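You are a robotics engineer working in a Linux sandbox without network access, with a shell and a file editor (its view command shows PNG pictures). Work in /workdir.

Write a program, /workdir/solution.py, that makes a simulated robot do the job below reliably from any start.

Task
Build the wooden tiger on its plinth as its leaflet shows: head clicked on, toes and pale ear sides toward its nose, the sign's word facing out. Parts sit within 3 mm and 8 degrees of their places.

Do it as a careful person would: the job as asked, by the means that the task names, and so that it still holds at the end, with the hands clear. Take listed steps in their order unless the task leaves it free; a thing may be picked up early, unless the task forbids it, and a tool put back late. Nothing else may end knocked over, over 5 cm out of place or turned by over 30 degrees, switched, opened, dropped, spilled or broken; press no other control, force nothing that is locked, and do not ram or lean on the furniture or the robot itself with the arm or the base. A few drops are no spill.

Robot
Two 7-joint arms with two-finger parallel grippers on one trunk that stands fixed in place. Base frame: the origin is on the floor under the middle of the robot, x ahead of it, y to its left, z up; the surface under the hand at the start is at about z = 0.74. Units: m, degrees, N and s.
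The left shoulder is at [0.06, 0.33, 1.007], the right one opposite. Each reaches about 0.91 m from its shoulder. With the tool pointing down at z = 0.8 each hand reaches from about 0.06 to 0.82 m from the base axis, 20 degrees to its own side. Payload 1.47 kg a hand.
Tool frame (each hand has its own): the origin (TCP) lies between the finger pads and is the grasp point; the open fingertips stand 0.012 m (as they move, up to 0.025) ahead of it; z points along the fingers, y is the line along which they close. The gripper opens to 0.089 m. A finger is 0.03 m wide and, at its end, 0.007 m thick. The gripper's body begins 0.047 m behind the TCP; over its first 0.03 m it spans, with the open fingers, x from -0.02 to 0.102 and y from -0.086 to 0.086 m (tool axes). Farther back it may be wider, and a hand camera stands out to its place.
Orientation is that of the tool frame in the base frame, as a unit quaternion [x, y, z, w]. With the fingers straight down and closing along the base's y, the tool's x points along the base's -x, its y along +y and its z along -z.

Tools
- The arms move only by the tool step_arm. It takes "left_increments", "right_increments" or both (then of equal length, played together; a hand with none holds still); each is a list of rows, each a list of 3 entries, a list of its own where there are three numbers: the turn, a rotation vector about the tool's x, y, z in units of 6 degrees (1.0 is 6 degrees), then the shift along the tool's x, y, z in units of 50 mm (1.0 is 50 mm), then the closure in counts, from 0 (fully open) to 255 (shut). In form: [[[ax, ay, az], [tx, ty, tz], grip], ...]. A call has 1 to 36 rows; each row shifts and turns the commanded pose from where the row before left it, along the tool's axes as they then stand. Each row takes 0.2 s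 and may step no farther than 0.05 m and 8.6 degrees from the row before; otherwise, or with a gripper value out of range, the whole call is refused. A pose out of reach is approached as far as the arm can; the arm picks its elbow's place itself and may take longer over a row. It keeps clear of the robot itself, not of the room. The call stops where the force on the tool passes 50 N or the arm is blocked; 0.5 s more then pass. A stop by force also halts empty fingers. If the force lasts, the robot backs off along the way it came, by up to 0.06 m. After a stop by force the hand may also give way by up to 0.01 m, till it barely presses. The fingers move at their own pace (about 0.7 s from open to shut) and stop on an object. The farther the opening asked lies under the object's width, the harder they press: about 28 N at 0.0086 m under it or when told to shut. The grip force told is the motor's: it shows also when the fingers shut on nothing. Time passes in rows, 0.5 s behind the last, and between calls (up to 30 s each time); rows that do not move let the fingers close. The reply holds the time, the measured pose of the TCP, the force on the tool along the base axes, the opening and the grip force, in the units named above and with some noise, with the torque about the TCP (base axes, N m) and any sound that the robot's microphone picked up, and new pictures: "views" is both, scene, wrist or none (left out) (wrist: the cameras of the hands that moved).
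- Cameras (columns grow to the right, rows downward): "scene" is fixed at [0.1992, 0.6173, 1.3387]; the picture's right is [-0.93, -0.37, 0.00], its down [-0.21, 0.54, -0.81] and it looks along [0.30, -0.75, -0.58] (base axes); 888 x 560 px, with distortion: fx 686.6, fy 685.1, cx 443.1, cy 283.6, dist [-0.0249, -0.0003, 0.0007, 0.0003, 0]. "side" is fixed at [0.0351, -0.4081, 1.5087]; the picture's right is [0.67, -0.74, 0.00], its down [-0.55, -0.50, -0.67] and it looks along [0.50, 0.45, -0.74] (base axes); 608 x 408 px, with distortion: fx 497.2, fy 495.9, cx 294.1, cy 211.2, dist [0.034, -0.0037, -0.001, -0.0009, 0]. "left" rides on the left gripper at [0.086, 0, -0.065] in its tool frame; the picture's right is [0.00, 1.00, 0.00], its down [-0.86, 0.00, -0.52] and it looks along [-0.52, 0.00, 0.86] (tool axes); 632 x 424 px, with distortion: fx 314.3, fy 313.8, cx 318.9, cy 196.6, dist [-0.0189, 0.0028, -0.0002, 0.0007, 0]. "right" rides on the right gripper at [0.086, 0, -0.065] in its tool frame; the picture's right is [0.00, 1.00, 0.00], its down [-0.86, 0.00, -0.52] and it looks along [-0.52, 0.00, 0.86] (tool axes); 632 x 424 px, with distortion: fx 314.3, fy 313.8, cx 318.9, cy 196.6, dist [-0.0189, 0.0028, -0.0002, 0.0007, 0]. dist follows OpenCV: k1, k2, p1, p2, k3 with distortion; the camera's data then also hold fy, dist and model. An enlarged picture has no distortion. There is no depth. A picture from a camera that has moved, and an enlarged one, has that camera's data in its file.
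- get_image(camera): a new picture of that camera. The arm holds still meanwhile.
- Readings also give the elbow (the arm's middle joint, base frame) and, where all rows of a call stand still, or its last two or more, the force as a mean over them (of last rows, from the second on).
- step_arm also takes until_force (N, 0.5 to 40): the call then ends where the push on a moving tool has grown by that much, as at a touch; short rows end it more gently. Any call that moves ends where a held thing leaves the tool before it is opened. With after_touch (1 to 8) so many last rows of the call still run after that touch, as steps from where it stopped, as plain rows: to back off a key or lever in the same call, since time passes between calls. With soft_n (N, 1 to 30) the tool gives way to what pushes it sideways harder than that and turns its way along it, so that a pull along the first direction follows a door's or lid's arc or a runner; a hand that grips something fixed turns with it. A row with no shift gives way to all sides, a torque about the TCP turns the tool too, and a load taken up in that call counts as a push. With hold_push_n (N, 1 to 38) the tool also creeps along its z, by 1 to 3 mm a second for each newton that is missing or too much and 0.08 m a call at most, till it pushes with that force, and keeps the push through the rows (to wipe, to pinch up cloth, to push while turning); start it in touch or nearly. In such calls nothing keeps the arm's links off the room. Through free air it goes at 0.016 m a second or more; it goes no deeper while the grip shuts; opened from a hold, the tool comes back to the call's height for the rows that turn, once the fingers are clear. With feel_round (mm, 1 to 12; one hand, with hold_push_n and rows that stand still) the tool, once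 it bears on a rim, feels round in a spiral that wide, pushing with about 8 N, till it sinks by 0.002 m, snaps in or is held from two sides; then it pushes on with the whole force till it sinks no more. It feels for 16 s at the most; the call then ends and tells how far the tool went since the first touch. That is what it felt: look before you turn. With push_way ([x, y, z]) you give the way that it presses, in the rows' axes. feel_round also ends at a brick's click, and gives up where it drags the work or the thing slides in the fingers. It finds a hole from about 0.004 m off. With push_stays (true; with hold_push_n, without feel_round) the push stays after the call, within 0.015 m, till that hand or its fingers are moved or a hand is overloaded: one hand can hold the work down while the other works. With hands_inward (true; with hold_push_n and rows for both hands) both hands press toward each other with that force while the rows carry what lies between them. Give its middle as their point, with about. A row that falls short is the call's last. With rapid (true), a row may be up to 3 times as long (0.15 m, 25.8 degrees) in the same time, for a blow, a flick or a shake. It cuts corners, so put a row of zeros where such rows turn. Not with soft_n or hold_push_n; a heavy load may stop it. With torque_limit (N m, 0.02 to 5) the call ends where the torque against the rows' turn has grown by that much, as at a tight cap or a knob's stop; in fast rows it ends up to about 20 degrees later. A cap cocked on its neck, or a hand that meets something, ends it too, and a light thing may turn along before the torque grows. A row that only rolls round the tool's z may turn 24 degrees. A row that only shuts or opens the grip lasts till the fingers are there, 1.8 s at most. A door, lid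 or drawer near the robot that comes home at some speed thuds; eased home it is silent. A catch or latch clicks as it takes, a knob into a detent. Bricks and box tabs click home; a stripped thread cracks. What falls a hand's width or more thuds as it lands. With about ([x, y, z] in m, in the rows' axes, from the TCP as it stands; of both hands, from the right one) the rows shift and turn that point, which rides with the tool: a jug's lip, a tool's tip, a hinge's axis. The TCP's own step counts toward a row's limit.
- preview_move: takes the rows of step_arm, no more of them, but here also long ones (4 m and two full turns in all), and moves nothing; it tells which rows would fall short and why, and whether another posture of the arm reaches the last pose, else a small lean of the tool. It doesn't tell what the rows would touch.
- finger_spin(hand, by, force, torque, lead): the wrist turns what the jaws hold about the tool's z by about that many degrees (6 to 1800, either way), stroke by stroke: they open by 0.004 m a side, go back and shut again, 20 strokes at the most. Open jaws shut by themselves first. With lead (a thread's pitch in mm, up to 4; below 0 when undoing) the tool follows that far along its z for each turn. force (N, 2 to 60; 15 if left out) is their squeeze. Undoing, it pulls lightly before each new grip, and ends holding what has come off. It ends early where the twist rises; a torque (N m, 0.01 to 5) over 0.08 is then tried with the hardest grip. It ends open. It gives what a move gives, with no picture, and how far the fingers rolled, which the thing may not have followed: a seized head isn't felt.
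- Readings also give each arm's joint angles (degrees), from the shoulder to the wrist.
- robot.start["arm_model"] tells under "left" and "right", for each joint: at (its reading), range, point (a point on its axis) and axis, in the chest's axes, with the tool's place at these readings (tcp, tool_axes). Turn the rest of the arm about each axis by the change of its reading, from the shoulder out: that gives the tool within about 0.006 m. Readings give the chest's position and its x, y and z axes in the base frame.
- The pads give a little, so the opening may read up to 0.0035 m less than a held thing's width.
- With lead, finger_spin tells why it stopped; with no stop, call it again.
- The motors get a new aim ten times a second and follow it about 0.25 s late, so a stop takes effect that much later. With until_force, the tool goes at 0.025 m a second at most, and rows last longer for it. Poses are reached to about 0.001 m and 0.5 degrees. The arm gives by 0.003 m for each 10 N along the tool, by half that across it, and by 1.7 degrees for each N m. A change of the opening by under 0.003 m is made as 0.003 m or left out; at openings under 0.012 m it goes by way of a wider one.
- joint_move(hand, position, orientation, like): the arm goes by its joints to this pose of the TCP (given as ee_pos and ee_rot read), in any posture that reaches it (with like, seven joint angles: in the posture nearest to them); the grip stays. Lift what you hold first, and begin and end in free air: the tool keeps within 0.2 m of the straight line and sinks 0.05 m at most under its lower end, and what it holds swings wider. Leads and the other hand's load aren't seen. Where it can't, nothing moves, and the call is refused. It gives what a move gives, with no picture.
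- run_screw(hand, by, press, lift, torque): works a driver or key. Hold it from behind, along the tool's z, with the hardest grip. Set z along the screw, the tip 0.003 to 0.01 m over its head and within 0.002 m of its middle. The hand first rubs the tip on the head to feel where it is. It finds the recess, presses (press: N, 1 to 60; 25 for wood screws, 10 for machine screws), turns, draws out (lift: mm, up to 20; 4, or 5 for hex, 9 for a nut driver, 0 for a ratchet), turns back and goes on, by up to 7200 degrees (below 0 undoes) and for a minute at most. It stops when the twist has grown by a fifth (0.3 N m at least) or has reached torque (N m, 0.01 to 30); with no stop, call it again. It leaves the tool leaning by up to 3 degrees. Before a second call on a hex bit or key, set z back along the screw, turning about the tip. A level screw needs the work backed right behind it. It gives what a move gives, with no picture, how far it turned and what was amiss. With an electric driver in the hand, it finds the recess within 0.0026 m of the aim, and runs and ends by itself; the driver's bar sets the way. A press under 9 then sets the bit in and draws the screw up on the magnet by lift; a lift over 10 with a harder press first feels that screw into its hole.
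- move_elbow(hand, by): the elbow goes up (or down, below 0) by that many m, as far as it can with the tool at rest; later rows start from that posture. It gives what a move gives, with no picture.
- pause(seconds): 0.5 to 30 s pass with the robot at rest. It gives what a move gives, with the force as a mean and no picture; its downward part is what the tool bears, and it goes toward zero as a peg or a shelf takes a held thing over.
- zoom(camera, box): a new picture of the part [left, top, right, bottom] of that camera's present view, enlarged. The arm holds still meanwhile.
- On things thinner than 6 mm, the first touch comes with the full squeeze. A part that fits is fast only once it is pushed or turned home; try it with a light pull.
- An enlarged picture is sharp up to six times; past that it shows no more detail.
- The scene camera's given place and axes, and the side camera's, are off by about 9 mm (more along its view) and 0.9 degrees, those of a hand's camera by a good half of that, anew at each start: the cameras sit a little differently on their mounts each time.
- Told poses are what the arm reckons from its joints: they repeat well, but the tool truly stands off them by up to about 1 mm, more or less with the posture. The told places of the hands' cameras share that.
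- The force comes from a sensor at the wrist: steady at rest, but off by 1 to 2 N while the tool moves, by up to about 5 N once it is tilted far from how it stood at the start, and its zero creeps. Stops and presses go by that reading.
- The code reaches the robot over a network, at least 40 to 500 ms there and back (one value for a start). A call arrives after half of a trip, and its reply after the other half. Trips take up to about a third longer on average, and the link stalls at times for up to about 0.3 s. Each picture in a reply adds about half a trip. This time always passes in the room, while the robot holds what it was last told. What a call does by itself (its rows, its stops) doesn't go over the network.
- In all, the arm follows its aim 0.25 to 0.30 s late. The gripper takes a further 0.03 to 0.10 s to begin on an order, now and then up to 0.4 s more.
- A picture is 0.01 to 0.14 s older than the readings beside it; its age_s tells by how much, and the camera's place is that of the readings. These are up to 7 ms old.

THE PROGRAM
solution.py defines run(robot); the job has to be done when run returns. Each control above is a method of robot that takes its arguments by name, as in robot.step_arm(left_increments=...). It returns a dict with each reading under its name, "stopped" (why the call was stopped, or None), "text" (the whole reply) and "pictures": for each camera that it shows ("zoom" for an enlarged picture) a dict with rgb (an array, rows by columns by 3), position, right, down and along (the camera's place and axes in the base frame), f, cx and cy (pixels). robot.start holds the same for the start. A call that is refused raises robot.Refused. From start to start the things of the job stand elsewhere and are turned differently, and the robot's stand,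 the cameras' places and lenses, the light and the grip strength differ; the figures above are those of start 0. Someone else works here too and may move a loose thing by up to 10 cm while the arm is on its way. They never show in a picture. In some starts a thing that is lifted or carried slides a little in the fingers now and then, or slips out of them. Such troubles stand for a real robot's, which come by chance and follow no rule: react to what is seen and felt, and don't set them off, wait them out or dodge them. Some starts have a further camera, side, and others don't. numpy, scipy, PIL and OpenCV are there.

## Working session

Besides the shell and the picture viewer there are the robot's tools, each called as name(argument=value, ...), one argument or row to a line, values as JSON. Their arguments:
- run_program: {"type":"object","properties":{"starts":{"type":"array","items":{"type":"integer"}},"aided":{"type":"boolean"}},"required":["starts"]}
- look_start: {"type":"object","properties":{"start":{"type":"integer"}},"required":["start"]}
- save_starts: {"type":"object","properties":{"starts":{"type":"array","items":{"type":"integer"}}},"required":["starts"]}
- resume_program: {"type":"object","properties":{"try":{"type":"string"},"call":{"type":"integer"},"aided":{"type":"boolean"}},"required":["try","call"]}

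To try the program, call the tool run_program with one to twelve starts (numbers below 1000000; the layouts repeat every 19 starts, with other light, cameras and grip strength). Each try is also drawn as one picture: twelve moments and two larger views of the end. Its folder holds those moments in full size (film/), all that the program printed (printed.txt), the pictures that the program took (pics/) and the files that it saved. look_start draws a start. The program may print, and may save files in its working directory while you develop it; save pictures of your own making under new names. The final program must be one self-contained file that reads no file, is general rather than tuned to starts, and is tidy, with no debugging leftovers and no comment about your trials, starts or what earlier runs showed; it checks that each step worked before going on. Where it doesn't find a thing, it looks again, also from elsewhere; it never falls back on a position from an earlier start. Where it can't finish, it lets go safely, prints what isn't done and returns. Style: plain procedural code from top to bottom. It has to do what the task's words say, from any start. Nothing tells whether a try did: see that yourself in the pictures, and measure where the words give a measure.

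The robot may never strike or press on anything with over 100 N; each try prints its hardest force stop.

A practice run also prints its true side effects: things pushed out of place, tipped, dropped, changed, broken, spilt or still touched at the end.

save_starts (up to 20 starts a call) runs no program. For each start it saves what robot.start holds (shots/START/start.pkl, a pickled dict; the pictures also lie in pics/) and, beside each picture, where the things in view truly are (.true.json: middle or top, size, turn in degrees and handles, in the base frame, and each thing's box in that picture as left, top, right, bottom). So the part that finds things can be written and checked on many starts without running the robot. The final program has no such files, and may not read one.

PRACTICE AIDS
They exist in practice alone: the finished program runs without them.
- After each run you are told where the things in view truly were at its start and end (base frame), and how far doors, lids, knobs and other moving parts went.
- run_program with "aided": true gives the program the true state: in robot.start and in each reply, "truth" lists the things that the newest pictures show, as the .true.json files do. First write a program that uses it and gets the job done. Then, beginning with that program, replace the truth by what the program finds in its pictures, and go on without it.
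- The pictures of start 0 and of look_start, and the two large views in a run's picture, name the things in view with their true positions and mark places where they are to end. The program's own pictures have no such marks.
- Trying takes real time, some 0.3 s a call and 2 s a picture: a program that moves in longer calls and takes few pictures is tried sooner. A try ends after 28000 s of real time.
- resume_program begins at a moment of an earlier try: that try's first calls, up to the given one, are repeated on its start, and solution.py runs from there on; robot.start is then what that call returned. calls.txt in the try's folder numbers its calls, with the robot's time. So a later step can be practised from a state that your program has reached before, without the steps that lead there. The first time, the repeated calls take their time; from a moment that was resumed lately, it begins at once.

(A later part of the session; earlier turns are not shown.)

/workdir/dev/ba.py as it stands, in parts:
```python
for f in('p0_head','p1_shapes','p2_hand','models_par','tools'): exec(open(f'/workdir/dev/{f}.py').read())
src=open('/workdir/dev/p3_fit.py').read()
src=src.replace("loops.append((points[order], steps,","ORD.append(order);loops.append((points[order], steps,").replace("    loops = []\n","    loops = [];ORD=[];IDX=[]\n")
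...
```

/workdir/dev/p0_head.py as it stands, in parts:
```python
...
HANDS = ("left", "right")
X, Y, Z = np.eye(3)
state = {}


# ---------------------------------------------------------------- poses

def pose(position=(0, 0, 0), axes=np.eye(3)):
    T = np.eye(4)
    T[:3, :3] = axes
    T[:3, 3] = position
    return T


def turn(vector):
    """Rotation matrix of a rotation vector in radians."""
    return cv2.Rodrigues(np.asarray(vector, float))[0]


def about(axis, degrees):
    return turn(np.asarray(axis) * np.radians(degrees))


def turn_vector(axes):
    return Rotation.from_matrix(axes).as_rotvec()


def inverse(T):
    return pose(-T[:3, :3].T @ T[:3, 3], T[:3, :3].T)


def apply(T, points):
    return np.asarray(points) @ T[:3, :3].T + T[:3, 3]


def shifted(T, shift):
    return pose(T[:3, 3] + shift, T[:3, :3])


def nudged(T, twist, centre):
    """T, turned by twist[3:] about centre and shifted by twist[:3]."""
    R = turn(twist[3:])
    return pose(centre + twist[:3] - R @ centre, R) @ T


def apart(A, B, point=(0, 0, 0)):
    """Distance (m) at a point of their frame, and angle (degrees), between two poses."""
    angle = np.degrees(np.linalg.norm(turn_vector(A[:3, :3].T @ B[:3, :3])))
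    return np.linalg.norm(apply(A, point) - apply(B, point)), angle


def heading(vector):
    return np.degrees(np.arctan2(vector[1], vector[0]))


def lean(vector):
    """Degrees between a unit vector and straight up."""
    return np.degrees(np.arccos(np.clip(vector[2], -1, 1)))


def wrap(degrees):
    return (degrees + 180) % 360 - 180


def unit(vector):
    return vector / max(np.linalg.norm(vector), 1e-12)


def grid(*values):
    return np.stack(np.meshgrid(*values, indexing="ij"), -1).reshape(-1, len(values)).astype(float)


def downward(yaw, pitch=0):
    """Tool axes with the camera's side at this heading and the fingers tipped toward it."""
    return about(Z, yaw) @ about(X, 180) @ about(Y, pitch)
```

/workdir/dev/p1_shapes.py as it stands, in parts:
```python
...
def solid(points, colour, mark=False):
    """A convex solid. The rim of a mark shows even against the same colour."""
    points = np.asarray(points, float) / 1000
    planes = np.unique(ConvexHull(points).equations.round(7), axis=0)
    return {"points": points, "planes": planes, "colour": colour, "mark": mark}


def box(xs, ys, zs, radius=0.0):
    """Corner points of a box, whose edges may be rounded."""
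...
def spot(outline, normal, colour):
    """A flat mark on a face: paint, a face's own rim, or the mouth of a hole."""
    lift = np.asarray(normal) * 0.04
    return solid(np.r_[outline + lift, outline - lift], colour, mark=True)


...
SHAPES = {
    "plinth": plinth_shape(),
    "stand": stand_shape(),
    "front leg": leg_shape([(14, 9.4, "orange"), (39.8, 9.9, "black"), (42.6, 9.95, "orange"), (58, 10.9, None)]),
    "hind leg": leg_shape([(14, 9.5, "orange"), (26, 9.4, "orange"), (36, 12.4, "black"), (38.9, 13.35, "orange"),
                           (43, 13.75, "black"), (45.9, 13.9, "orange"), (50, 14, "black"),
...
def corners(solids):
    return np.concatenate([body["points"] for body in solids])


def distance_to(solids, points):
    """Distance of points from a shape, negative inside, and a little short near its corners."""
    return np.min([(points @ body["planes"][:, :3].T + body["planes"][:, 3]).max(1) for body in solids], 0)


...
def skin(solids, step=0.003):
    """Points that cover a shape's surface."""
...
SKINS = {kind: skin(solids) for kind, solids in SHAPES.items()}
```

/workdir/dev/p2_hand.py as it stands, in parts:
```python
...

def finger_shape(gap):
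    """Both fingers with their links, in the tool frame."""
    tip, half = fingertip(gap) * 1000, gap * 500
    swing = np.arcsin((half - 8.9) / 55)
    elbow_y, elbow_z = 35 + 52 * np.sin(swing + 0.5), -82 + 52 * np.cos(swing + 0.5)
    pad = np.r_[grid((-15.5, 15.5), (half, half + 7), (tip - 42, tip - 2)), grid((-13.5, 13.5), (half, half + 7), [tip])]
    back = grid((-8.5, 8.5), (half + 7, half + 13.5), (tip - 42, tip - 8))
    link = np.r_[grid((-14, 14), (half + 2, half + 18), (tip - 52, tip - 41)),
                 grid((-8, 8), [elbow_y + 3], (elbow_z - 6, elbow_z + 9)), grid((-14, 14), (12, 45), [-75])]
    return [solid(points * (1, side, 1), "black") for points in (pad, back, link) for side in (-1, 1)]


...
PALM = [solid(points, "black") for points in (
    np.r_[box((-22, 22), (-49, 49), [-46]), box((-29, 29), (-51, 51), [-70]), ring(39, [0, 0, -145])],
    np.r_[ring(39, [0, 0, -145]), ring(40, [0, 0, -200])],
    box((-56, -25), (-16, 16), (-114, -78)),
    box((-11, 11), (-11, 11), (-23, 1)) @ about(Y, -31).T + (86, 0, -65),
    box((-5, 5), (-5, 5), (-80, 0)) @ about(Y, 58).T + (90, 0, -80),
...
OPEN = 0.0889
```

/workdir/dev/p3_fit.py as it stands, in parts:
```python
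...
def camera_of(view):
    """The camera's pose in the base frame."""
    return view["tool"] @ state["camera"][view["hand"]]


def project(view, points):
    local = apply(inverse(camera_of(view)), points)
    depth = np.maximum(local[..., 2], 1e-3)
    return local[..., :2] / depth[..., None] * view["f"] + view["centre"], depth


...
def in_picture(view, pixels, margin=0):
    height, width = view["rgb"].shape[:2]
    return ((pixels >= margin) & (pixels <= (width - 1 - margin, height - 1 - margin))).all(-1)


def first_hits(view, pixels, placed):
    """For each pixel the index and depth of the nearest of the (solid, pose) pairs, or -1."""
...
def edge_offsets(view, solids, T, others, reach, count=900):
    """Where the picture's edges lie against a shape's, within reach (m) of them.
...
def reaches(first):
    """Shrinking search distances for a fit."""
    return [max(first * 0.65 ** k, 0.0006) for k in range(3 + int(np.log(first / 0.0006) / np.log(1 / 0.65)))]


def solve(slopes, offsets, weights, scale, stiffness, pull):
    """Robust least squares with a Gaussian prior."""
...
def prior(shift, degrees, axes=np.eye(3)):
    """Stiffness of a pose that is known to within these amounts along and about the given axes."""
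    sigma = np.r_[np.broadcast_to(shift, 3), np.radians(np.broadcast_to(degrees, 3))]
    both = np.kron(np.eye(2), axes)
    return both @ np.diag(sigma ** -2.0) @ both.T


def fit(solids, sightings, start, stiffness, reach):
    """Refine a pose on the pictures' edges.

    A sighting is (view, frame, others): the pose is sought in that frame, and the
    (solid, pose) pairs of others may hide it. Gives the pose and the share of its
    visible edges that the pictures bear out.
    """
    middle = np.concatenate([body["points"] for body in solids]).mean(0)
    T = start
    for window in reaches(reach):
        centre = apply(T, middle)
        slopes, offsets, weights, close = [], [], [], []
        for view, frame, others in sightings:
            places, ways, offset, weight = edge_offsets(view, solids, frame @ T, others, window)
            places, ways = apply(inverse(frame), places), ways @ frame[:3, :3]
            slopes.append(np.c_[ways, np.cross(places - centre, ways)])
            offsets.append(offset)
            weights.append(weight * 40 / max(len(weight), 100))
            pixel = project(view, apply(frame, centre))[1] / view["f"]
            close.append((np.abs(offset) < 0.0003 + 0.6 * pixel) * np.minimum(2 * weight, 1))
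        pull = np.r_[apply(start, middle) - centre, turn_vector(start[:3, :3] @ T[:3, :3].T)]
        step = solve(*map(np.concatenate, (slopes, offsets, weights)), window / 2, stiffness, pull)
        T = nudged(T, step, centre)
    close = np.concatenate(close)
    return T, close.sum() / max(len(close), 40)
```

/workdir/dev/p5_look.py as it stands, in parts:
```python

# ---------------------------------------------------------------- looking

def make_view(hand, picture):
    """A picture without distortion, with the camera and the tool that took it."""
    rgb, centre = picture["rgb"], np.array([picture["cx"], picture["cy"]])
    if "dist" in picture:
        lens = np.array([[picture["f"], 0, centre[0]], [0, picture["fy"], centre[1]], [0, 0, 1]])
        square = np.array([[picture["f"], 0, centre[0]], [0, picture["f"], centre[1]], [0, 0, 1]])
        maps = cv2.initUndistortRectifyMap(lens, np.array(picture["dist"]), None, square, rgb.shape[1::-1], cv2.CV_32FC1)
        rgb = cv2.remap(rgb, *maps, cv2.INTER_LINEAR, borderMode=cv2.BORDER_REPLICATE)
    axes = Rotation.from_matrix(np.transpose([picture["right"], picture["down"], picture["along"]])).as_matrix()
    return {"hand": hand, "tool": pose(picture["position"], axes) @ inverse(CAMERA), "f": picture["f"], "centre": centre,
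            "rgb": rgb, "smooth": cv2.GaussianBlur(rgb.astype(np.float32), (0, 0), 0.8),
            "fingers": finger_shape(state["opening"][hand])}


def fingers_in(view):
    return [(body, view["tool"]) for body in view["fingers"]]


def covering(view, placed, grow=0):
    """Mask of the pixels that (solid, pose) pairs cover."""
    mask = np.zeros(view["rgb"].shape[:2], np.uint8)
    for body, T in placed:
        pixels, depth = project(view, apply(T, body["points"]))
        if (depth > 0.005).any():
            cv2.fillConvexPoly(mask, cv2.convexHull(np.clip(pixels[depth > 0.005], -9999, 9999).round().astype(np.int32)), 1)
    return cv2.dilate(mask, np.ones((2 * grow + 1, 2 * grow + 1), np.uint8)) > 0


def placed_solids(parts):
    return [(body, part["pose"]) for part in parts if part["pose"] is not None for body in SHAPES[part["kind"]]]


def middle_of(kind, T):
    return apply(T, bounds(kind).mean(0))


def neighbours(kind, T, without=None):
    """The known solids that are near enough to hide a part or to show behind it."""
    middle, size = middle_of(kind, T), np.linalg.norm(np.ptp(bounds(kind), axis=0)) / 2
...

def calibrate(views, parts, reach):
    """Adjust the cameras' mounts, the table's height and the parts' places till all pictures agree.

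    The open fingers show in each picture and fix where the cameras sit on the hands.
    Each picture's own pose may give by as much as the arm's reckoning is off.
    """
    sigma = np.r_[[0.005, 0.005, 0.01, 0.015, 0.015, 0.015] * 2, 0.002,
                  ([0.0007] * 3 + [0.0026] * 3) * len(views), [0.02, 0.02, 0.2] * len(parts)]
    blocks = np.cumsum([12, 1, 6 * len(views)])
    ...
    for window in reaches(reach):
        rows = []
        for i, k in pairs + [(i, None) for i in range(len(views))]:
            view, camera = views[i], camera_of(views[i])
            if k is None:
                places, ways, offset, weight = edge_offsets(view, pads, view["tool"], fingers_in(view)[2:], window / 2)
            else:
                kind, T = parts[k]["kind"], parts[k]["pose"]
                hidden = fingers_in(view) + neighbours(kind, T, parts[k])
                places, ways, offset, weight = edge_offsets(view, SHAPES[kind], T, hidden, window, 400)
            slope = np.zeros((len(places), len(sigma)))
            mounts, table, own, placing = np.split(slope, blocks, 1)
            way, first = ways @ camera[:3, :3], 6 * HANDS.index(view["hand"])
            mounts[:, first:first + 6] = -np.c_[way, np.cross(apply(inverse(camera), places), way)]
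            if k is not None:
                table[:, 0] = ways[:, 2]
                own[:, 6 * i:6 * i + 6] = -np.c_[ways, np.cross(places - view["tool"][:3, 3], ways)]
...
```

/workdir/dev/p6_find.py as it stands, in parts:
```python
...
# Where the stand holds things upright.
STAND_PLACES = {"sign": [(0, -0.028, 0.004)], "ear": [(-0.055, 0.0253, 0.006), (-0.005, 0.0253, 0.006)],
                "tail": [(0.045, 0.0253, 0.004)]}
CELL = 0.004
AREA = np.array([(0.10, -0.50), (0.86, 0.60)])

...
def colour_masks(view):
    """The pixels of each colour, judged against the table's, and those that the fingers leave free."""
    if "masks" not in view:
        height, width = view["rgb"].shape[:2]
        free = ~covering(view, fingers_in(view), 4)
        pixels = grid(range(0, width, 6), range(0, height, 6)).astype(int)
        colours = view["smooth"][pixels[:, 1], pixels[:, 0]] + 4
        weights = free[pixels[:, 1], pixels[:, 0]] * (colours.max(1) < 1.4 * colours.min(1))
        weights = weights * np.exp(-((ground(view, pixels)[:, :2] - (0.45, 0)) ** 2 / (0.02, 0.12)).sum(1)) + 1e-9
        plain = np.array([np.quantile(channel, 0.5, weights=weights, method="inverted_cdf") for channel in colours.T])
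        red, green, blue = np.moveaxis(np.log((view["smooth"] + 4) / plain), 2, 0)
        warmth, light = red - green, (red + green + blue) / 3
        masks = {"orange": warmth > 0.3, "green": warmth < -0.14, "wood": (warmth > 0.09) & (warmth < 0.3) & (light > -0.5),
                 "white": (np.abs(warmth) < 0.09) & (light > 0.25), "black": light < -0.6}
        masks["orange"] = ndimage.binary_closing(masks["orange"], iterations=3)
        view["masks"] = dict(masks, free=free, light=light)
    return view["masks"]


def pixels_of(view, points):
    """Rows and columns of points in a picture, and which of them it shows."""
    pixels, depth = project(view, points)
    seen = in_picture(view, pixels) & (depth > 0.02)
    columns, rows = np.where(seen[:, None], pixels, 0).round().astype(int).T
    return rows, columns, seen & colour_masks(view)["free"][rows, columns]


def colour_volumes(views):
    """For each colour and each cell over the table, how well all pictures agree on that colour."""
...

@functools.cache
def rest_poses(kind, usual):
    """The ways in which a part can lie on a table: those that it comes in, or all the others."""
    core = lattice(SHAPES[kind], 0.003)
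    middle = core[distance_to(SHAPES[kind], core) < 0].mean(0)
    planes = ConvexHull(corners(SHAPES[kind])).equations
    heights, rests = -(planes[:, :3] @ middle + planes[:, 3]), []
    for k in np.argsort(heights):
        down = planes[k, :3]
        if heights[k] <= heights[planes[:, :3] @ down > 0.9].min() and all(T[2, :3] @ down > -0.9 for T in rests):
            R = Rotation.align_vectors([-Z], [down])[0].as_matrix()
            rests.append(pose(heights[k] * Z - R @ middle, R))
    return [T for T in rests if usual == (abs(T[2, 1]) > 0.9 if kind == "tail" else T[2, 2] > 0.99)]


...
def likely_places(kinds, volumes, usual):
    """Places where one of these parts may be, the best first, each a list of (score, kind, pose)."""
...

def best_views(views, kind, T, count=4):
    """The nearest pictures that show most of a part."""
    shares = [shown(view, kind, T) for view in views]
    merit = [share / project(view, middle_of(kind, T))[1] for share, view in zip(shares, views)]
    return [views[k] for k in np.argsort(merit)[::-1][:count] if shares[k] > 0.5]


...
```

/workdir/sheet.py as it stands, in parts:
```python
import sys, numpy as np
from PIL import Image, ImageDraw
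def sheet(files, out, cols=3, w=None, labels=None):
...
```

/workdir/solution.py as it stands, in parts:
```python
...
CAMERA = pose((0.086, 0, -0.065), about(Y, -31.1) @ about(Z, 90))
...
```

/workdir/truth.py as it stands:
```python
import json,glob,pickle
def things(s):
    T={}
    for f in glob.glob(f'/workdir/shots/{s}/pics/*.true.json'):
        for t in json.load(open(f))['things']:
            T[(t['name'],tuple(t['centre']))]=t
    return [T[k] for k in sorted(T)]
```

```bash
cd /workdir; cp -r dev keep/dev_ctx1; python - <<'EOF'
import re
def sub(f,a,b,n=1):
    s=open(f).read(); assert a in s,(f,a); open(f,'w').write(s.replace(a,b) if n==0 else s.replace(a,b,n))
sub('dev/p0_head.py','state = {}\n','''state = {}


class Mishap(Exception):
    """Something went otherwise than planned, and the robot has to take stock."""
''')
sub('dev/p0_head.py','def nudged(','''def raised(T, height):
    return shifted(T, max(0, height - T[2, 3]) * Z)


def nudged(''')
sub('dev/p3_fit.py','''    height, width = view["rgb"].shape[:2]
    return ((pixels >= margin) & (pixels <= (width - 1 - margin, height - 1 - margin))).all(-1)''','''    return ((pixels >= margin) & (pixels <= view["size"] - 1 - margin)).all(-1)''')
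sub('dev/p5_look.py','''"f": picture["f"], "centre": centre,
            "rgb": rgb,''','''"f": picture["f"], "centre": centre,
            "size": np.array(rgb.shape[1::-1]), "rgb": rgb,''')
sub('dev/p2_hand.py','def finger_shape(gap):','@functools.lru_cache(64)\ndef finger_shape(gap):')
EOF
cat > dev/p4_arm.py <<'EOF'


# ---------------------------------------------------------------- the arms

def call(name, **arguments):
    reply = getattr(state["robot"], name)(**arguments)
    state["readings"].update(reply)
    return reply


def reading(hand, name):
    return np.array(state["readings"][f"{hand}_{name}"], float)


def other(hand):
    return HANDS[1 - HANDS.index(hand)]


def outward(hand):
    return 1 if hand == "left" else -1


def told_tool(hand):
    return pose(reading(hand, "ee_pos"), Rotation.from_quat(reading(hand, "ee_rot")).as_matrix())


def tool(hand):
    """The tool's pose, in step with the place last told for its camera."""
    return told_tool(hand) @ state["offset"][hand]


def chain(hand, angles):
    """The joints' axes and points, and the tool's pose, at these joint angles."""
    model, T = state["arm"][hand], state["chest"]
    axes, points = [], []
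    for axis, point, angle in zip(model["axis"], model["point"], angles - model["at"]):
        axes.append(T[:3, :3] @ axis)
        points.append(T[:3, :3] @ point + T[:3, 3])
        R = about(axis, angle)
        T = T @ pose(point - R @ point, R)
    return np.array(axes), np.array(points), T @ pose(model["tcp"], model["tool_axes"].T)


def solve_arm(hand, goal, angles, swivel):
    """Joint angles near the given ones that reach a pose well inside their ranges, or None."""
    low, high = state["arm"][hand]["range"].T
    low, high = low + (12, 12, 12, 30, 12, 12, 8), high - (12, 12, 12, 8, 12, 12, 8)
    for count in range(40):
        axes, points, T = chain(hand, angles)
        error = np.r_[goal[:3, 3] - T[:3, 3], 0.3 * turn_vector(goal[:3, :3] @ T[:3, :3].T)]
        if np.linalg.norm(error) < 0.0005 and count > 8:
            return angles if low[6] < angles[6] < high[6] else None
        slopes = np.r_[np.cross(axes, T[:3, 3] - points).T, 0.3 * axes.T]
        back = slopes.T @ np.linalg.inv(slopes @ slopes.T + 2e-4 * np.eye(6))
        ease = np.clip(angles, low + 8, high - 8) - angles
        ease[2], ease[6] = 0.5 * (swivel - angles[2]), 0
        step = np.degrees(back @ error) + (count < 14) * (np.eye(7) - back @ slopes) @ ease
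        angles = angles + step * min(1, 25 / max(np.abs(step).max(), 1e-9))
        angles = np.r_[np.clip(angles, low, high)[:6], wrap(angles[6])]
    return None


def posture(hand, goal, near=None):
    """Elbow-up joint angles for a tool pose, or None. With near, they continue from those angles."""
    if near is not None:
        angles = solve_arm(hand, goal, near, near[2])
        return angles if angles is not None and np.abs(angles - near).max() < 70 else None
    wrist = apply(goal, (0, 0, -0.2)) - apply(state["chest"], state["arm"][hand]["point"][0])
    if np.linalg.norm(wrist) > 0.76:
        return None
    side, azimuth = -outward(hand), heading(wrist)
    upright = turn(np.cross(goal[:3, 2], -Z)) @ goal[:3, :3]
    seed = np.array([side * azimuth, 0, 0, 115, 0, 65, wrap(side * (azimuth - heading(upright[:, 0])))])
    for swivel in (0, 35, -35):
        angles = solve_arm(hand, goal, seed, swivel)
        if angles is not None:
            return angles
    return None


def arm_balls(hand, angles):
    """Centres of the balls that cover the wrist, the forearm and the elbow."""
    _, points, T = chain(hand, angles)
    knuckle, wrist, elbow = apply(T, (0, 0, -0.235)), points[4], points[3]
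    return np.r_[np.linspace(knuckle, wrist, 3), np.linspace(wrist, elbow, 8)[1:]]


def clearance(solids, T, points, within=0.04):
    """Least distance from a shape at pose T to the table and to some points, up to within."""
    own = corners(solids)
    least = min(within, apply(T, own)[:, 2].min() - state["table"])
    local = apply(inverse(T), points)
    local = local[((local > own.min(0) - within) & (local < own.max(0) + within)).all(1)]
    for body in solids:
        low, high = body["points"].min(0) - within, body["points"].max(0) + within
        near = local[((local > low) & (local < high)).all(1)]
        if len(near):
            least = min(least, distance_to([body], near).min())
    return least


def arm_clearance(hand, angles, points):
    balls = arm_balls(hand, angles)
    least = balls[:, 2].min() - state["table"]
    points = points[points[:, 2] > balls[:, 2].min() - 0.11]
    if len(points):
        least = min(least, cKDTree(balls).query(points)[0].min())
    return least - 0.065


def hand_shape(hand):
    """The hand as it is now, with what it holds, in the tool frame."""
    solids, load = PALM + finger_shape(state["opening"][hand]), state["load"][hand]
    if load:
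        solids = solids + [solid(apply(load["held"], box(*bounds(load["part"]["kind"]).T)) * 1000, None)]
    return solids


def arm_points(hand, angles):
    """Points that cover one arm and its hand, for the other arm to keep clear of."""
    shell = 0.06 * np.array([unit(v) for v in grid(*[(-1, -0.4, 0.4, 1)] * 3)])
    own = apply(chain(hand, angles)[2], skin(hand_shape(hand), 0.008))
    return np.r_[own, (arm_balls(hand, angles)[:, None] + shell).reshape(-1, 3)]


def obstacles(without=None):
    """Points on all that stands on the table, but for one part."""
    parts = [apply(part["pose"], SKINS[part["kind"]]) for part in state["parts"]
             if part is not without and part["pose"] is not None]
    return np.concatenate([state["clutter"]] + parts)


def thinned(points, step=0.008):
    return points[np.unique((points / step).round().astype(int), axis=0, return_index=True)[1]]


def swing_clearance(hand, first, last, points):
    """Least clearance along a move by the joints."""
    solids, least = hand_shape(hand), np.inf
    for angles in np.linspace(first, last, int(np.abs(last - first).max() / 3) + 3):
        least = min(least, clearance(solids, chain(hand, angles)[2], points), arm_clearance(hand, angles, points))
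    return least


def check_load(hand, reply):
    """Notice that a hand has lost what it held."""
    load = state["load"][hand]
    if load and ("left the tool" in (reply["stopped"] or "") or reading(hand, "finger_gap") < load["width"] / 2):
        state["load"][hand] = None
        state["opening"][hand] = 0.0
        raise Mishap(f"the {load['part']['kind']} slipped out of the fingers")


def move(hand, name, touch=False, **arguments):
    """Make a move that may only be stopped if it is meant to touch something."""
    try:
        reply = call(name, **arguments)
    except state["robot"].Refused as why:
        raise Mishap(f"a move was refused: {why}") from why
    check_load(hand, reply)
    if reply["stopped"] and not touch:
        raise Mishap(f"the {hand} arm was stopped: {reply['stopped']}")
    return reply


def slide(hand, goal, step=0.04, **options):
    """Move the tool straight to a pose, in rows of at most step."""
    start = tool(hand)
    shift, spin = goal[:3, 3] - start[:3, 3], turn_vector(start[:3, :3].T @ goal[:3, :3])
    count = int(np.clip(np.ceil(max(np.linalg.norm(shift) / step, np.degrees(np.linalg.norm(spin)) / 7)), 1, 36))
    rows = [[(np.degrees(spin) / count / 6).tolist(),
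             (shift @ start[:3, :3] @ turn(spin * k / count) / count / 0.05).tolist(),
             state["counts"][hand]] for k in range(count)]
    return move(hand, "step_arm", **{f"{hand}_increments": rows}, **options)


def still_rows(hand, count=1):
    return {f"{hand}_increments": [[[0, 0, 0], [0, 0, 0], state["counts"][hand]]] * count}


def set_fingers(hand, opening):
    """Drive the fingers to an opening, and tell the gap that they reach."""
    state["counts"][hand] = int(np.interp(opening, (0, 0.022, 0.044, 0.0669, OPEN), (255, 192, 128, 64, 0)))
    call("step_arm", **still_rows(hand))
    state["opening"][hand] = float(np.clip(reading(hand, "finger_gap"), 0, OPEN))
    return state["opening"][hand]


def find_way(hand, goal):
    """The lowest clear way to a pose: (clearance, where to rise to, where to swing to, its joint angles)."""
    now, start, end = reading(hand, "joint angles"), tool(hand), posture(hand, goal)
    if end is None:
        raise Mishap(f"the {hand} arm cannot reach where it has to go")
    points = np.r_[thinned(obstacles()), arm_points(other(hand), reading(other(hand), "joint angles"))]
    best = (-np.inf,)
    for height in min(start[2, 3], goal[2, 3]) + np.arange(0, 0.4, 0.03):
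        up, over = raised(start, height), raised(goal, height)
        first = posture(hand, up, now) if height > start[2, 3] else now
        last = posture(hand, over, end)
        if first is not None and last is not None:
            room = swing_clearance(hand, first, last, points)
            if room > best[0] + 0.002:
                best = (room, up, over, last)
            if room > 0.02:
                break
    return best


def travel(hand, goal):
    """Bring the tool to a pose, rising over what stands in the way."""
    if apart(tool(hand), goal)[0] < 0.002 and apart(tool(hand), goal)[1] < 2:
        return
    room, *way = find_way(hand, goal)
    if room < 0.004:
        raise Mishap(f"the {hand} arm has no clear way")
    up, over, angles = way
    if up[2, 3] > tool(hand)[2, 3] + 0.001:
        slide(hand, up)
    told = over @ inverse(state["offset"][hand])
    move(hand, "joint_move", hand=hand, position=told[:3, 3].tolist(),
         orientation=Rotation.from_matrix(told[:3, :3]).as_quat().tolist(), like=angles.tolist())
    if over[2, 3] > goal[2, 3] + 0.001:
        slide(hand, goal)


def park(hand):
    travel(hand, pose((0.25, 0.5 * outward(hand), 1.15), downward(45 * outward(hand))))
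EOF
python - <<'EOF'
def sub(f,a,b,n=1):
    s=open(f).read(); assert a in s,(f,a); open(f,'w').write(s.replace(a,b) if n==0 else s.replace(a,b,n))
f='/workdir/dev/p4_arm.py'
sub(f,'def move(hand, name, touch=False, **arguments):','def move(hand, name, /, touch=False, **arguments):')
sub('/workdir/dev/p1_shapes.py','def distance_to(','''@functools.cache
def bounds(kind):
    points = corners(SHAPES[kind])
    return np.array([points.min(0), points.max(0)])


def middle_of(kind, T):
    return apply(T, bounds(kind).mean(0))


def distance_to(''')
EOF
```

```text
(no output)
```

```bash
cd /workdir; df -h . | tail -1; du -sh runs/006_start0 runs/006_start0/*; ls runs/006_start0/pics | head -12; ls runs/005_start4/pics | sed -n 9,14p; head -12 runs/006_start0/calls.txt; cat runs/006_start0/pics/*_left.json | head -30
```

```text
/dev/vda        252G  2.7G   79G   4% /
21M	runs/006_start0
000_left.json
000_left.png
000_right.json
000_right.png
000_scene.json
000_scene.png
000_side.json
000_side.png
004_left.json
004_left.png
006_left.json
006_left.png
007_zoom.json
007_zoom.png
009_zoom.json
009_zoom.png
011_zoom.json
011_zoom.png
1 3.8 s joint_move
2 5.2 s joint_move
3 5.5 s get_image
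4 9.6 s joint_move
5 9.9 s get_image
6 12.8 s joint_move
7 13.1 s get_image
8 15.8 s joint_move
9 16.2 s get_image
10 19.0 s joint_move
11 19.3 s get_image
12 23.4 s joint_move
{"position": [0.3477, 0.1592, 1.1268], "right": [-0.0003, 1.0, -0.0003], "down": [0.8563, 0.0004, 0.5166], "along": [0.5166, -0.0001, -0.8563], "f": 314.3, "cx": 318.9, "cy": 196.6, "fy": 313.8, "dist": [-0.0189, 0.0028, -0.0002, 0.0007, 0], "model": "radial", "age_s": 0.052}{"position": [0.291, 0.1215, 1.1518], "right": [-0.2565, 0.9665, -0.0018], "down": [0.913, 0.2428, 0.3277], "along": [0.3172, 0.0823, -0.9447], "f": 314.3, "cx": 318.9, "cy": 196.6, "fy": 313.8, "dist": [-0.0189, 0.0028, -0.0002, 0.0007, 0], "model": "radial", "age_s": 0.024}{"position": [0.611, 0.141, 1.1692], "right": [-0.2601, -0.9656, 0.002], "down": [-0.9, 0.2431, 0.3618], "along": [-0.3499, 0.0924, -0.9322], "f": 314.3, "cx": 318.9, "cy": 196.6, "fy": 313.8, "dist": [-0.0189, 0.0028, -0.0002, 0.0007, 0], "model": "radial", "age_s": 0.049}{"position": [0.578, 0.4346, 1.1692], "right": [0.7641, -0.6452, 0.0005], "down": [-0.6016, -0.7122, 0.3619], "along": [-0.2331, -0.2768, -0.9322], "f": 314.3, "cx": 318.9, "cy": 196.6, "fy": 313.8, "dist": [-0.0189, 0.0028, -0.0002, 0.0007, 0], "model": "radial", "age_s": 0.041}{"position": [0.3022, 0.4357, 1.1494], "right": [0.7638, 0.6455, -0.0039], "down": [0.6027, -0.7111, 0.362], "along": [0.2309, -0.2789, -0.9321], "f": 314.3, "cx": 318.9, "cy": 196.6, "fy": 313.8, "dist": [-0.0189, 0.0028, -0.0002, 0.0007, 0], "model": "radial", "age_s": 0.036}{"position": [0.559, 0.2297, 1.0621], "right": [0.9988, -0.0501, -0.0027], "down": [-0.0395, -0.8165, 0.576], "along": [-0.031, -0.5751, -0.8174], "f": 314.3, "cx": 318.9, "cy": 196.6, "fy": 313.8, "dist": [-0.0189, 0.0028, -0.0002, 0.0007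, 0], "model": "radial", "age_s": 0.035}{"position": [0.6762, 0.0043, 1.0816], "right": [-0.4677, -0.8839, 0.0019], "down": [-0.7546, 0.4004, 0.5198], "along": [-0.4602, 0.2417, -0.8543], "f": 314.3, "cx": 318.9, "cy": 196.6, "fy": 313.8, "dist": [-0.0189, 0.0028, -0.0002, 0.0007, 0], "model": "radial", "age_s": 0.023}{"position": [0.4229, -0.0269, 1.0628], "right": [-0.601, 0.7993, 0.0019], "down": [0.6524, 0.4892, 0.5789], "along": [0.4618, 0.3491, -0.8154], "f": 314.3, "cx": 318.9, "cy": 196.6, "fy": 313.8, "dist": [-0.0189, 0.0028, -0.0002, 0.0007, 0], "model": "radial", "age_s": 0.047}
```

```bash
cd /workdir; python - <<'EOF'
def sub(f,a,b,n=1):
    s=open(f).read(); assert a in s,(f,a); open(f,'w').write(s.replace(a,b) if n==0 else s.replace(a,b,n))
f='dev/p3_fit.py'
s=open(f).read()
s=s[:s.index('def fit(solids')]+'''def fit(solids, sightings, start, stiffness, reach):
    """Refine a pose on the pictures' edges.

    A sighting is (view, frame, others): the pose is sought in that frame, and the
    (solid, pose) pairs of others may hide it.
    """
    middle = corners(solids).mean(0)
    T = start
    for window in reaches(reach):
        centre = apply(T, middle)
        rows = []
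        for view, frame, others in sightings:
            places, ways, offset, weight = edge_offsets(view, solids, frame @ T, others, window)
            places, ways = apply(inverse(frame), places), ways @ frame[:3, :3]
            rows.append((np.c_[ways, np.cross(places - centre, ways)], offset, weight * 40 / max(len(weight), 100)))
        pull = np.r_[apply(start, middle) - centre, turn_vector(start[:3, :3] @ T[:3, :3].T)]
        T = nudged(T, solve(*map(np.concatenate, zip(*rows)), window / 2, stiffness, pull), centre)
    return T


def support(view, solids, T, others):
    """The share of a shape's visible edges that a picture bears out, and their length in steps."""
    _, _, offset, weight = edge_offsets(view, solids, T, others, 0.0006, np.inf)
    pixel = project(view, T[:3, 3])[1] / view["f"]
    found = (np.abs(offset) < 0.0003 + 0.6 * pixel) * np.minimum(2 * weight, 1)
    return found.sum() / max(len(found), 40), len(found)
'''
open(f,'w').write(s)
s=open('dev/p5_look.py').read()
cal=s[s.index('def calibrate('):]
open('dev/p5_look.py','w').write('''

# ---------------------------------------------------------------- looking

def make_view(hand, picture):
    """A picture without distortion, with the pose of the tool that took it."""
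    rgb, f, (cx, cy) = picture["rgb"], picture["f"], (picture["cx"], picture["cy"])
    if "dist" in picture:
        lens, square = (np.array([[f, 0, cx], [0, fy, cy], [0, 0, 1]]) for fy in (picture["fy"], f))
        maps = cv2.initUndistortRectifyMap(lens, np.array(picture["dist"]), None, square, rgb.shape[1::-1], cv2.CV_32FC1)
        rgb = cv2.remap(rgb, *maps, cv2.INTER_LINEAR, borderMode=cv2.BORDER_REPLICATE)
    axes = Rotation.from_matrix(np.transpose([picture["right"], picture["down"], picture["along"]])).as_matrix()
    return {"hand": hand, "tool": pose(picture["position"], axes) @ inverse(CAMERA), "opening": state["opening"][hand],
            "f": f, "centre": np.array([cx, cy]), "size": np.array(rgb.shape[1::-1]),
            "smooth": cv2.GaussianBlur(rgb.astype(np.float32), (0, 0), 0.8)}


def planned_view(hand, T):
    """The whole view that a hand's camera would have with the tool at T."""
    return dict(state["lens"][hand], tool=T, opening=state["opening"][hand])


def snap(hand, points=None):
    """A new picture from a hand's camera, enlarged round some points if they are given."""
    if points is None:
        picture = call("get_image", camera=hand)["pictures"][hand]
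    else:
        whole = planned_view(hand, tool(hand))
        pixels = np.clip(project(whole, points)[0], 0, whole["size"])
        low, high = pixels.min(0), pixels.max(0)
        size = np.clip((high - low) * 1.15 + 24, (105, 70), whole["size"])
        corner = np.clip((low + high - size) / 2, 0, whole["size"] - size)
        picture = call("zoom", camera=hand, box=np.r_[corner, corner + size].astype(int).tolist())["pictures"]["zoom"]
    view = make_view(hand, picture)
    state["offset"][hand] = inverse(told_tool(hand)) @ view["tool"]
    return view


def fingers_in(view):
    return [(body, view["tool"]) for body in finger_shape(view["opening"])]


def hand_in(view):
    """The (solid, pose) pairs of the fingers in a picture, and of what they hold."""
    load = state["load"][view["hand"]]
    held = [(body, view["tool"] @ load["held"]) for body in SHAPES[load["part"]["kind"]]] if load else []
    return fingers_in(view) + held


def covering(view, placed, grow=0):
    """Mask of the pixels that (solid, pose) pairs cover."""
    mask = np.zeros(view["size"][::-1], np.uint8)
    for body, T in placed:
        pixels, depth = project(view, apply(T, body["points"]))
        if (depth > 0.005).any():
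            outline = np.clip(pixels[depth > 0.005], -9999, 9999).round().astype(np.int32)
            cv2.fillConvexPoly(mask, cv2.convexHull(outline), 1)
    return cv2.dilate(mask, np.ones((2 * grow + 1, 2 * grow + 1), np.uint8)) > 0


def outline_of(kind, T):
    return apply(T, corners(SHAPES[kind]))


def neighbours(kind, T, without=None):
    """The (solid, pose) pairs of the known parts that are near enough to hide a part or to show behind it."""
    near, own = [], cKDTree(apply(T, SKINS[kind][::20]))
    for part in state["parts"]:
        place = part["pose"]
        if place is None and kind == "plinth" and part["step"] is not None:
            place = T @ part["seat"]
        if place is not None and part is not without:
            if own.query(apply(place, SKINS[part["kind"]][::20]))[0].min() < 0.07:
                near += [(body, place) for body in SHAPES[part["kind"]]]
    return near


def shown(view, kind, T, others=()):
    """The share of a part that lies in a picture, clear of the hand and of other (solid, pose) pairs."""
    pixels, depth = project(view, apply(T, SKINS[kind][::len(SKINS[kind]) // 100]))
    seen = in_picture(view, pixels, 3) & (depth > 0.02)
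    seen[seen] = first_hits(view, pixels[seen], hand_in(view) + list(others))[1] > depth[seen] - 0.001
    return seen.mean()


def view_merit(hand, G, kind, T, others):
    """How well a part would show, from near and from aslant, with the tool at G."""
    view = planned_view(hand, G)
    sight = camera_of(view)[:3, 3] - middle_of(kind, T)
    face = {"ear": 0, "sign": 1}.get(kind)
    if np.linalg.norm(sight) > 0.4 or not 18 < lean(unit(sight)) < 58:
        return 0.0
    if face is not None and abs(unit(sight) @ T[:3, face]) < 0.35:
        return 0.0
    line = middle_of(kind, T) + np.linspace(0.2, 1, 20)[:, None] * sight
    blocked = len(state["clutter"]) and cKDTree(line).query(state["clutter"])[0].min() < 0.012
    return shown(view, kind, T, others) * (0.5 if blocked else 1)


def look_at(kind, T, without=None):
    """An enlarged picture of a part's place, for which a free hand moves if it has to."""
    others, points = neighbours(kind, T, without), thinned(obstacles())
    hands = [hand for hand in HANDS if not state["load"][hand]]
    spots = [(view_merit(hand, tool(hand), kind, T, others) + 0.08, hand, tool(hand)) for hand in hands]
    for hand, yaw, (pitch, distance) in itertools.product(hands, range(0, 360, 30), ((0, 0.29), (0, 0.37), (-15, 0.35))):
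        camera = pose(axes=downward(yaw, pitch)) @ CAMERA
        G = pose(middle_of(kind, T) - apply(camera, about(X, 6) @ Z * distance), downward(yaw, pitch))
        way, angle = apart(tool(hand), G)
        spots.append((view_merit(hand, G, kind, T, others) - 0.1 * way - 0.0002 * angle, hand, G))
    for _, hand, G in sorted(spots, key=lambda spot: -spot[0]):
        if apart(tool(hand), G)[0] > 0.002:
            angles = posture(hand, G)
            if angles is None or swing_clearance(hand, angles, angles, points) < 0.025:
                continue
            park(other(hand))
            travel(hand, G)
        return snap(hand, outline_of(kind, T))


def refit(kind, T, views, reach, without=None, sink=0.001, tilt=1.5, others=()):
    """Fit a resting part to pictures, from a pose near the right one. Gives the pose and the last picture's support."""
    others = neighbours(kind, T, without) + list(others)
    sightings = [(view, np.eye(4), hand_in(view) + others) for view in views]
    tilt = tilt if abs(T[2, 2]) > 0.95 else 3 * tilt
    T = fit(SHAPES[kind], sightings, T, prior((2 * reach, 2 * reach, sink), (tilt, tilt, 25)), reach)
    return T, *support(views[-1], SHAPES[kind], T, sightings[-1][2])


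'''+cal.replace("hidden = fingers_in(view) + neighbours","hidden = hand_in(view) + neighbours"))
f='dev/p6_find.py'
s=open(f).read()
s=s[:s.index('def best_views(')]
s=s.replace('''        height, width = view["rgb"].shape[:2]
        free = ~covering(view, fingers_in(view), 4)
        pixels = grid(range(0, width, 6), range(0, height, 6)).astype(int)''','''        free = ~covering(view, hand_in(view), 4)
        pixels = grid(*[range(0, size, 6) for size in view["size"]]).astype(int)''')
s=s.replace('''        view["masks"] = dict(masks, free=free, light=light)''','''        bare = (np.abs(warmth) < 0.07) & (np.abs(green - blue) < 0.14) & (light > -0.55) & (light < 0.22)
        view["masks"] = dict(masks, free=free, bare=ndimage.binary_opening(bare & free, iterations=3, border_value=1))''')
s=s.replace("those that it comes in, or all the others.","the one that it comes in, or all of them.")
s=s.replace('''if usual == (abs(T[2, 1]) > 0.9 if kind == "tail" else T[2, 2] > 0.99)]''','''if not usual or (abs(T[2, 1]) > 0.9 if kind == "tail" else T[2, 2] > 0.99)]''')
s=s.replace('''STAND_PLACES = {"sign": [(0, -0.028, 0.004)], "ear": [(-0.055, 0.0253, 0.006), (-0.005, 0.0253, 0.006)],
                "tail": [(0.045, 0.0253, 0.004)]}''','''STAND_PLACES = [("sign", (0, -0.028, 0.004)), ("ear", (-0.055, 0.0253, 0.006)), ("ear", (-0.005, 0.0253, 0.006)),
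                ("tail", (0.045, 0.0253, 0.004))]
SEARCH_ORDER = (("plinth",), ("stand",), ("body",), ("head",), ("front leg", "hind leg"), ("tail",), ("ruff",),
                ("ear",), ("sign",))
# Where the left hand looks over the table from: position, yaw and pitch. The right one mirrors it.
SURVEY = (((0.36, 0.10, 1.07), -165, 12), ((0.54, 0.12, 1.09), -15, 10),
          ((0.53, 0.34, 1.09), 50, 10), ((0.35, 0.34, 1.07), 130, 10))''')
s+='''def map_clutter(views):
    """Points on all that may stand on the table besides the known parts: no picture shows the table through it."""
    step = 0.01
    axes = [np.arange(0.1, 1.0, step), np.arange(-0.65, 0.65, step), state["table"] + np.arange(0, 0.28, step)]
    points, shape = grid(*axes), [len(axis) for axis in axes]
    known = [(body, part["pose"]) for part in state["parts"] if part["pose"] is not None for body in SHAPES[part["kind"]]]
    clear = np.zeros(len(points), bool)
    for view in views:
        rows, columns, seen = pixels_of(view, points)
        clear |= seen & (colour_masks(view)["bare"] | covering(view, known, 5))[rows, columns]
    clear = clear.reshape(shape)
    patches = ndimage.label(ndimage.binary_opening(clear[:, :, 0], iterations=2))[0]
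    table = np.argwhere(patches == np.bincount(patches[patches > 0]).argmax())[:, ::-1]
    layer = cv2.fillConvexPoly(np.zeros(shape[:2], np.uint8), cv2.convexHull(table.astype(np.int32)), 1) > 0
    layer = ndimage.binary_opening(ndimage.binary_erosion(layer, iterations=2) & ~clear[:, :, 0], np.ones((2, 2)))
    taken = np.zeros(shape, bool)
    for k in range(shape[2]):
        # A thing stands on the table, and may lean away from the robot.
        taken[:, :, k] = layer
        layer = (layer | np.roll(layer, 1, 0)) & ~clear[:, :, min(k + 1, shape[2] - 1)]
    state["clutter"] = points[(taken & ~ndimage.binary_erosion(taken)).ravel()]


def survey(variant):
    """Whole pictures of the table from both free hands. Each variant looks from other places."""
    views = []
    for hand in HANDS:
        if not state["load"][hand]:
            park(other(hand))
            set_fingers(hand, OPEN)
            side, wider = outward(hand), variant % 3
            for (x, y, z), yaw, pitch in SURVEY:
                G = pose((x, y * side * (1 + 0.12 * wider) + 0.04, z + 0.02 * wider), downward((yaw + 30 * wider) * side, pitch))
                if posture(hand, G) is not None:
                    travel(hand, G)
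                    views.append(snap(hand))
    return views


def part_called(kind):
    return next(part for part in state["parts"] if part["kind"] == kind)


def missing(kinds=tuple(SHAPES)):
    held = [load["part"] for load in state["load"].values() if load]
    return [part for part in state["parts"] if part["kind"] in kinds and part["pose"] is None
            and part["step"] is None and not any(part is load for load in held)]


def set_pose(part, T):
    """Note where a part is. What is built on the plinth moves with it."""
    if part["kind"] == "plinth":
        for built in state["parts"]:
            if built["step"] is not None:
                built["pose"] = None if T is None else T @ built["seat"]
    elif part["step"] is not None and T is not None:
        part["seat"] = inverse(part_called("plinth")["pose"]) @ T
    part["pose"] = T


def overlap(kind, T, part):
    """Whether a part at this pose would fill much the same space as a known one."""
    points = apply(inverse(part["pose"]) @ T, SKINS[kind][::10])
    return (distance_to(SHAPES[part["kind"]], points) < 0.001).mean() > (0.55 if part["kind"] == "stand" else 0.25)


def identify(guesses):
    """Look closely at one place, and take the (kind, pose) guess that fits there best, if it fits well."""
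    guesses = [(kind, T) for kind, T in guesses if missing([kind])
               and not any(overlap(kind, T, part) for part in state["parts"] if part["pose"] is not None)]
    view = look_at(*guesses[0]) if guesses else None
    if view is None:
        return
    fits = [(kind, *refit(kind, T, [view], 0.006)) for kind, T in guesses]
    kind, T, share, _ = max(fits, key=lambda found: (found[2] - 0.45) * found[3])
    T, share, _ = refit(kind, T, [view], 0.002)
    if share > GOOD_FIT:
        set_pose(missing([kind])[0], T)


def find_parts(views, usual):
    """Find the missing parts in a survey's pictures: in the pose that they come in, or in any."""
    map_clutter(views)
    volumes = colour_volumes(views)
    for kinds in SEARCH_ORDER:
        stand = part_called("stand")["pose"]
        for kind, place in STAND_PLACES:
            if kind in kinds and stand is not None:
                identify([(kind, stand @ pose(place, about(Z, yaw))) for yaw in range(0, 360, 90 if kind == "tail" else 180)])
        if missing(kinds):
            for place in likely_places(kinds, volumes, usual)[:len(missing(kinds)) + 2]:
                identify([(kind, T) for _, kind, T in place])
    map_clutter(views)


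def set_up_cameras(views):
    """Learn from the plinth how the cameras sit on the hands. Tells whether it was in sight."""
    places = likely_places(["plinth"], colour_volumes(views), True)
    if not places:
        return False
    merits = []
    for _, _, T in places[0]:
        good = sorted(views, key=lambda view: -shown(view, "plinth", T) / project(view, T[:3, 3])[1])[:3]
        merits.append(np.mean([refit("plinth", T, [view], 0.015, sink=0.005)[1] for view in good]))
    if max(merits) < GOOD_FIT:
        return False
    plinth = part_called("plinth")
    plinth["pose"] = places[0][np.argmax(merits)][2]
    calibrate(views, [plinth], 0.02)
    return True
'''
s=s.replace('CELL = 0.004\n','GOOD_FIT = 0.6\nCELL = 0.004\n')
open(f,'w').write(s)
EOF
cat > dev/env.py <<'EOF'
import pickle,sys,os,time
MODS=globals().get('MODS',sorted(f[:-3] for f in os.listdir('/workdir/dev') if f[0]=='p' and f[1].isdigit()))
for f in MODS: exec(compile(open(f'/workdir/dev/{f}.py').read(),f+'.py','exec'))
exec(open('/workdir/dev/tools.py').read())
NAMES={'tiger plinth':'plinth','front leg':'front leg','hind leg':'hind leg','tiger body':'body','neck ruff':'ruff','tiger head':'head','tiger ear':'ear','tiger tail':'tail','name sign':'sign','parts stand':'stand'}
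KINDS=('plinth','stand','front leg','front leg','hind leg','hind leg','body','ruff','head','ear','ear','tail','sign')
def tpose(t):
    k=NAMES[t['name']];R=about(Z,t['yaw']);b=bounds(k).mean(0);c=np.array(t['centre'])
    return pose(np.r_[(c-R@b)[:2],t['foot_top_z'][0]],R)
def fresh(st):
    state.clear()
    state.update(readings=dict(st),offset={h:np.eye(4) for h in HANDS},counts={h:0 for h in HANDS},opening={h:.0889 for h in HANDS},camera={h:CAMERA.copy() for h in HANDS},
      load={h:None for h in HANDS},table=.74,parts=[dict(kind=k,pose=None,step=None) for k in KINDS],clutter=np.zeros((0,3)),chest=pose(st['chest position'],np.array(st['chest axes']).T),
      arm={h:{k:np.array(v,float) for k,v in st['arm_model'][h].items()} for h in HANDS})
def survey_data(s):
    d=loadshots('006_start%d'%s);fresh(d['start'])
    V=[dict(make_view(x['hand'],x['pic']),tag=x['tag']) for x in d['shots'] if x['tag']=='survey']
    state['lens']={v['hand']:{k:v[k] for k in('hand','f','centre','size')} for v in V}
    T={}
    for t in d['start']['truth']+sum([x['truth'] for x in d['shots']],[]):
        if t['name'] in NAMES: T[(t['name'],tuple(np.round(t['centre'],2)))]=t
    return V,list(T.values())
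STARTS=[0,1,2,3,4,5,7,9,10,13,14,17]
EOF
cat > dev/tools.py <<'EOF'
import pickle,sys,os,time,glob
sys.path.insert(0,'/workdir')
from sheet import sheet
import truth as TR
np.set_printoptions(precision=2,suppress=True,linewidth=170)
def rgb_of(view,gam=.7): return (255*(np.clip(view['smooth'],0,255)/255.)**gam).astype('u1').copy()
def overlay(view,items,others=[],gam=.7):
    im=rgb_of(view,gam)
    for solids,T in items:
        pl,ways,off,w=edge_offsets(view,solids,T,others,0.0008)
        px=project(view,pl)[0]
        for p,o,ww in zip(px,off,w):
            c=(0,255,0) if ww>.3 and abs(o)<.0003 else (255,0,255) if ww>.3 else (0,80,255)
            cv2.circle(im,tuple((p*16).astype(int)),14,c,-1,cv2.LINE_AA,4)
    return im
def loadshots(r): return pickle.load(open(f'/workdir/runs/{r}/shots.pkl','rb'))
def desc(T): return np.r_[T[:3,3]*1e3,Rotation.from_matrix(T[:3,:3]).as_euler('ZYX',degrees=True)]
def topmap(extra=None,scale=400):
    im=np.zeros((int(1.0*scale),int(1.3*scale),3),'u1')+30
    def put(P,col):
        for p in P[np.argsort(P[:,2])]:
            cv2.circle(im,(int((.65-p[1])*scale),int((1.05-p[0])*scale)),2,col(p),-1)
    put(state['clutter'],lambda p:tuple(int(c) for c in cv2.applyColorMap(np.uint8([[np.clip((p[2]-.74)/.3*255,0,255)]]),cv2.COLORMAP_JET)[0,0][::-1]))
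    for part in state['parts']:
        if part['pose'] is not None: put(apply(part['pose'],SKINS[part['kind']][::5]),lambda p:(230,230,230))
    return im
EOF
cat > dev/t_clutter.py <<'EOF'
exec(open('/workdir/dev/env.py').read())
res=pickle.load(open('/workdir/keep/surv.pkl','rb'))
ims=[]
for s in STARTS:
    V,T=survey_data(s);state['camera']=res[s]['camera']
    state['parts']=[dict(kind=p['kind'],pose=p['pose'],step=None) for p in res[s]['parts']]
    t=time.time();map_clutter(V);print(s,len(state['clutter']),round(time.time()-t,1),end='; ')
    ims.append(topmap(scale=300))
sheet(ims,'/tmp/a.png',4,None,STARTS)
EOF
python -c "
import pickle;r=pickle.load(open('keep/surv.pkl','rb'));print(r[0].keys(),[p['kind'] for p in r[0]['parts']])"; python dev/t_clutter.py
```

```text
dict_keys(['camera', 'parts', 'table']) ['plinth', 'front leg', 'front leg', 'hind leg', 'hind leg', 'body', 'ruff', 'ear', 'ear', 'sign', 'head', 'stand']
0 19875 0.2; 1 25414 0.2; 2 27917 0.2; 3 26260 0.2; 4 28651 0.2; 5 15433 0.2; 7 24993 0.2; 9 23475 0.2; 10 19969 0.2; 13 23117 0.2; 14 22711 0.2; 17 22138 0.2; 
```

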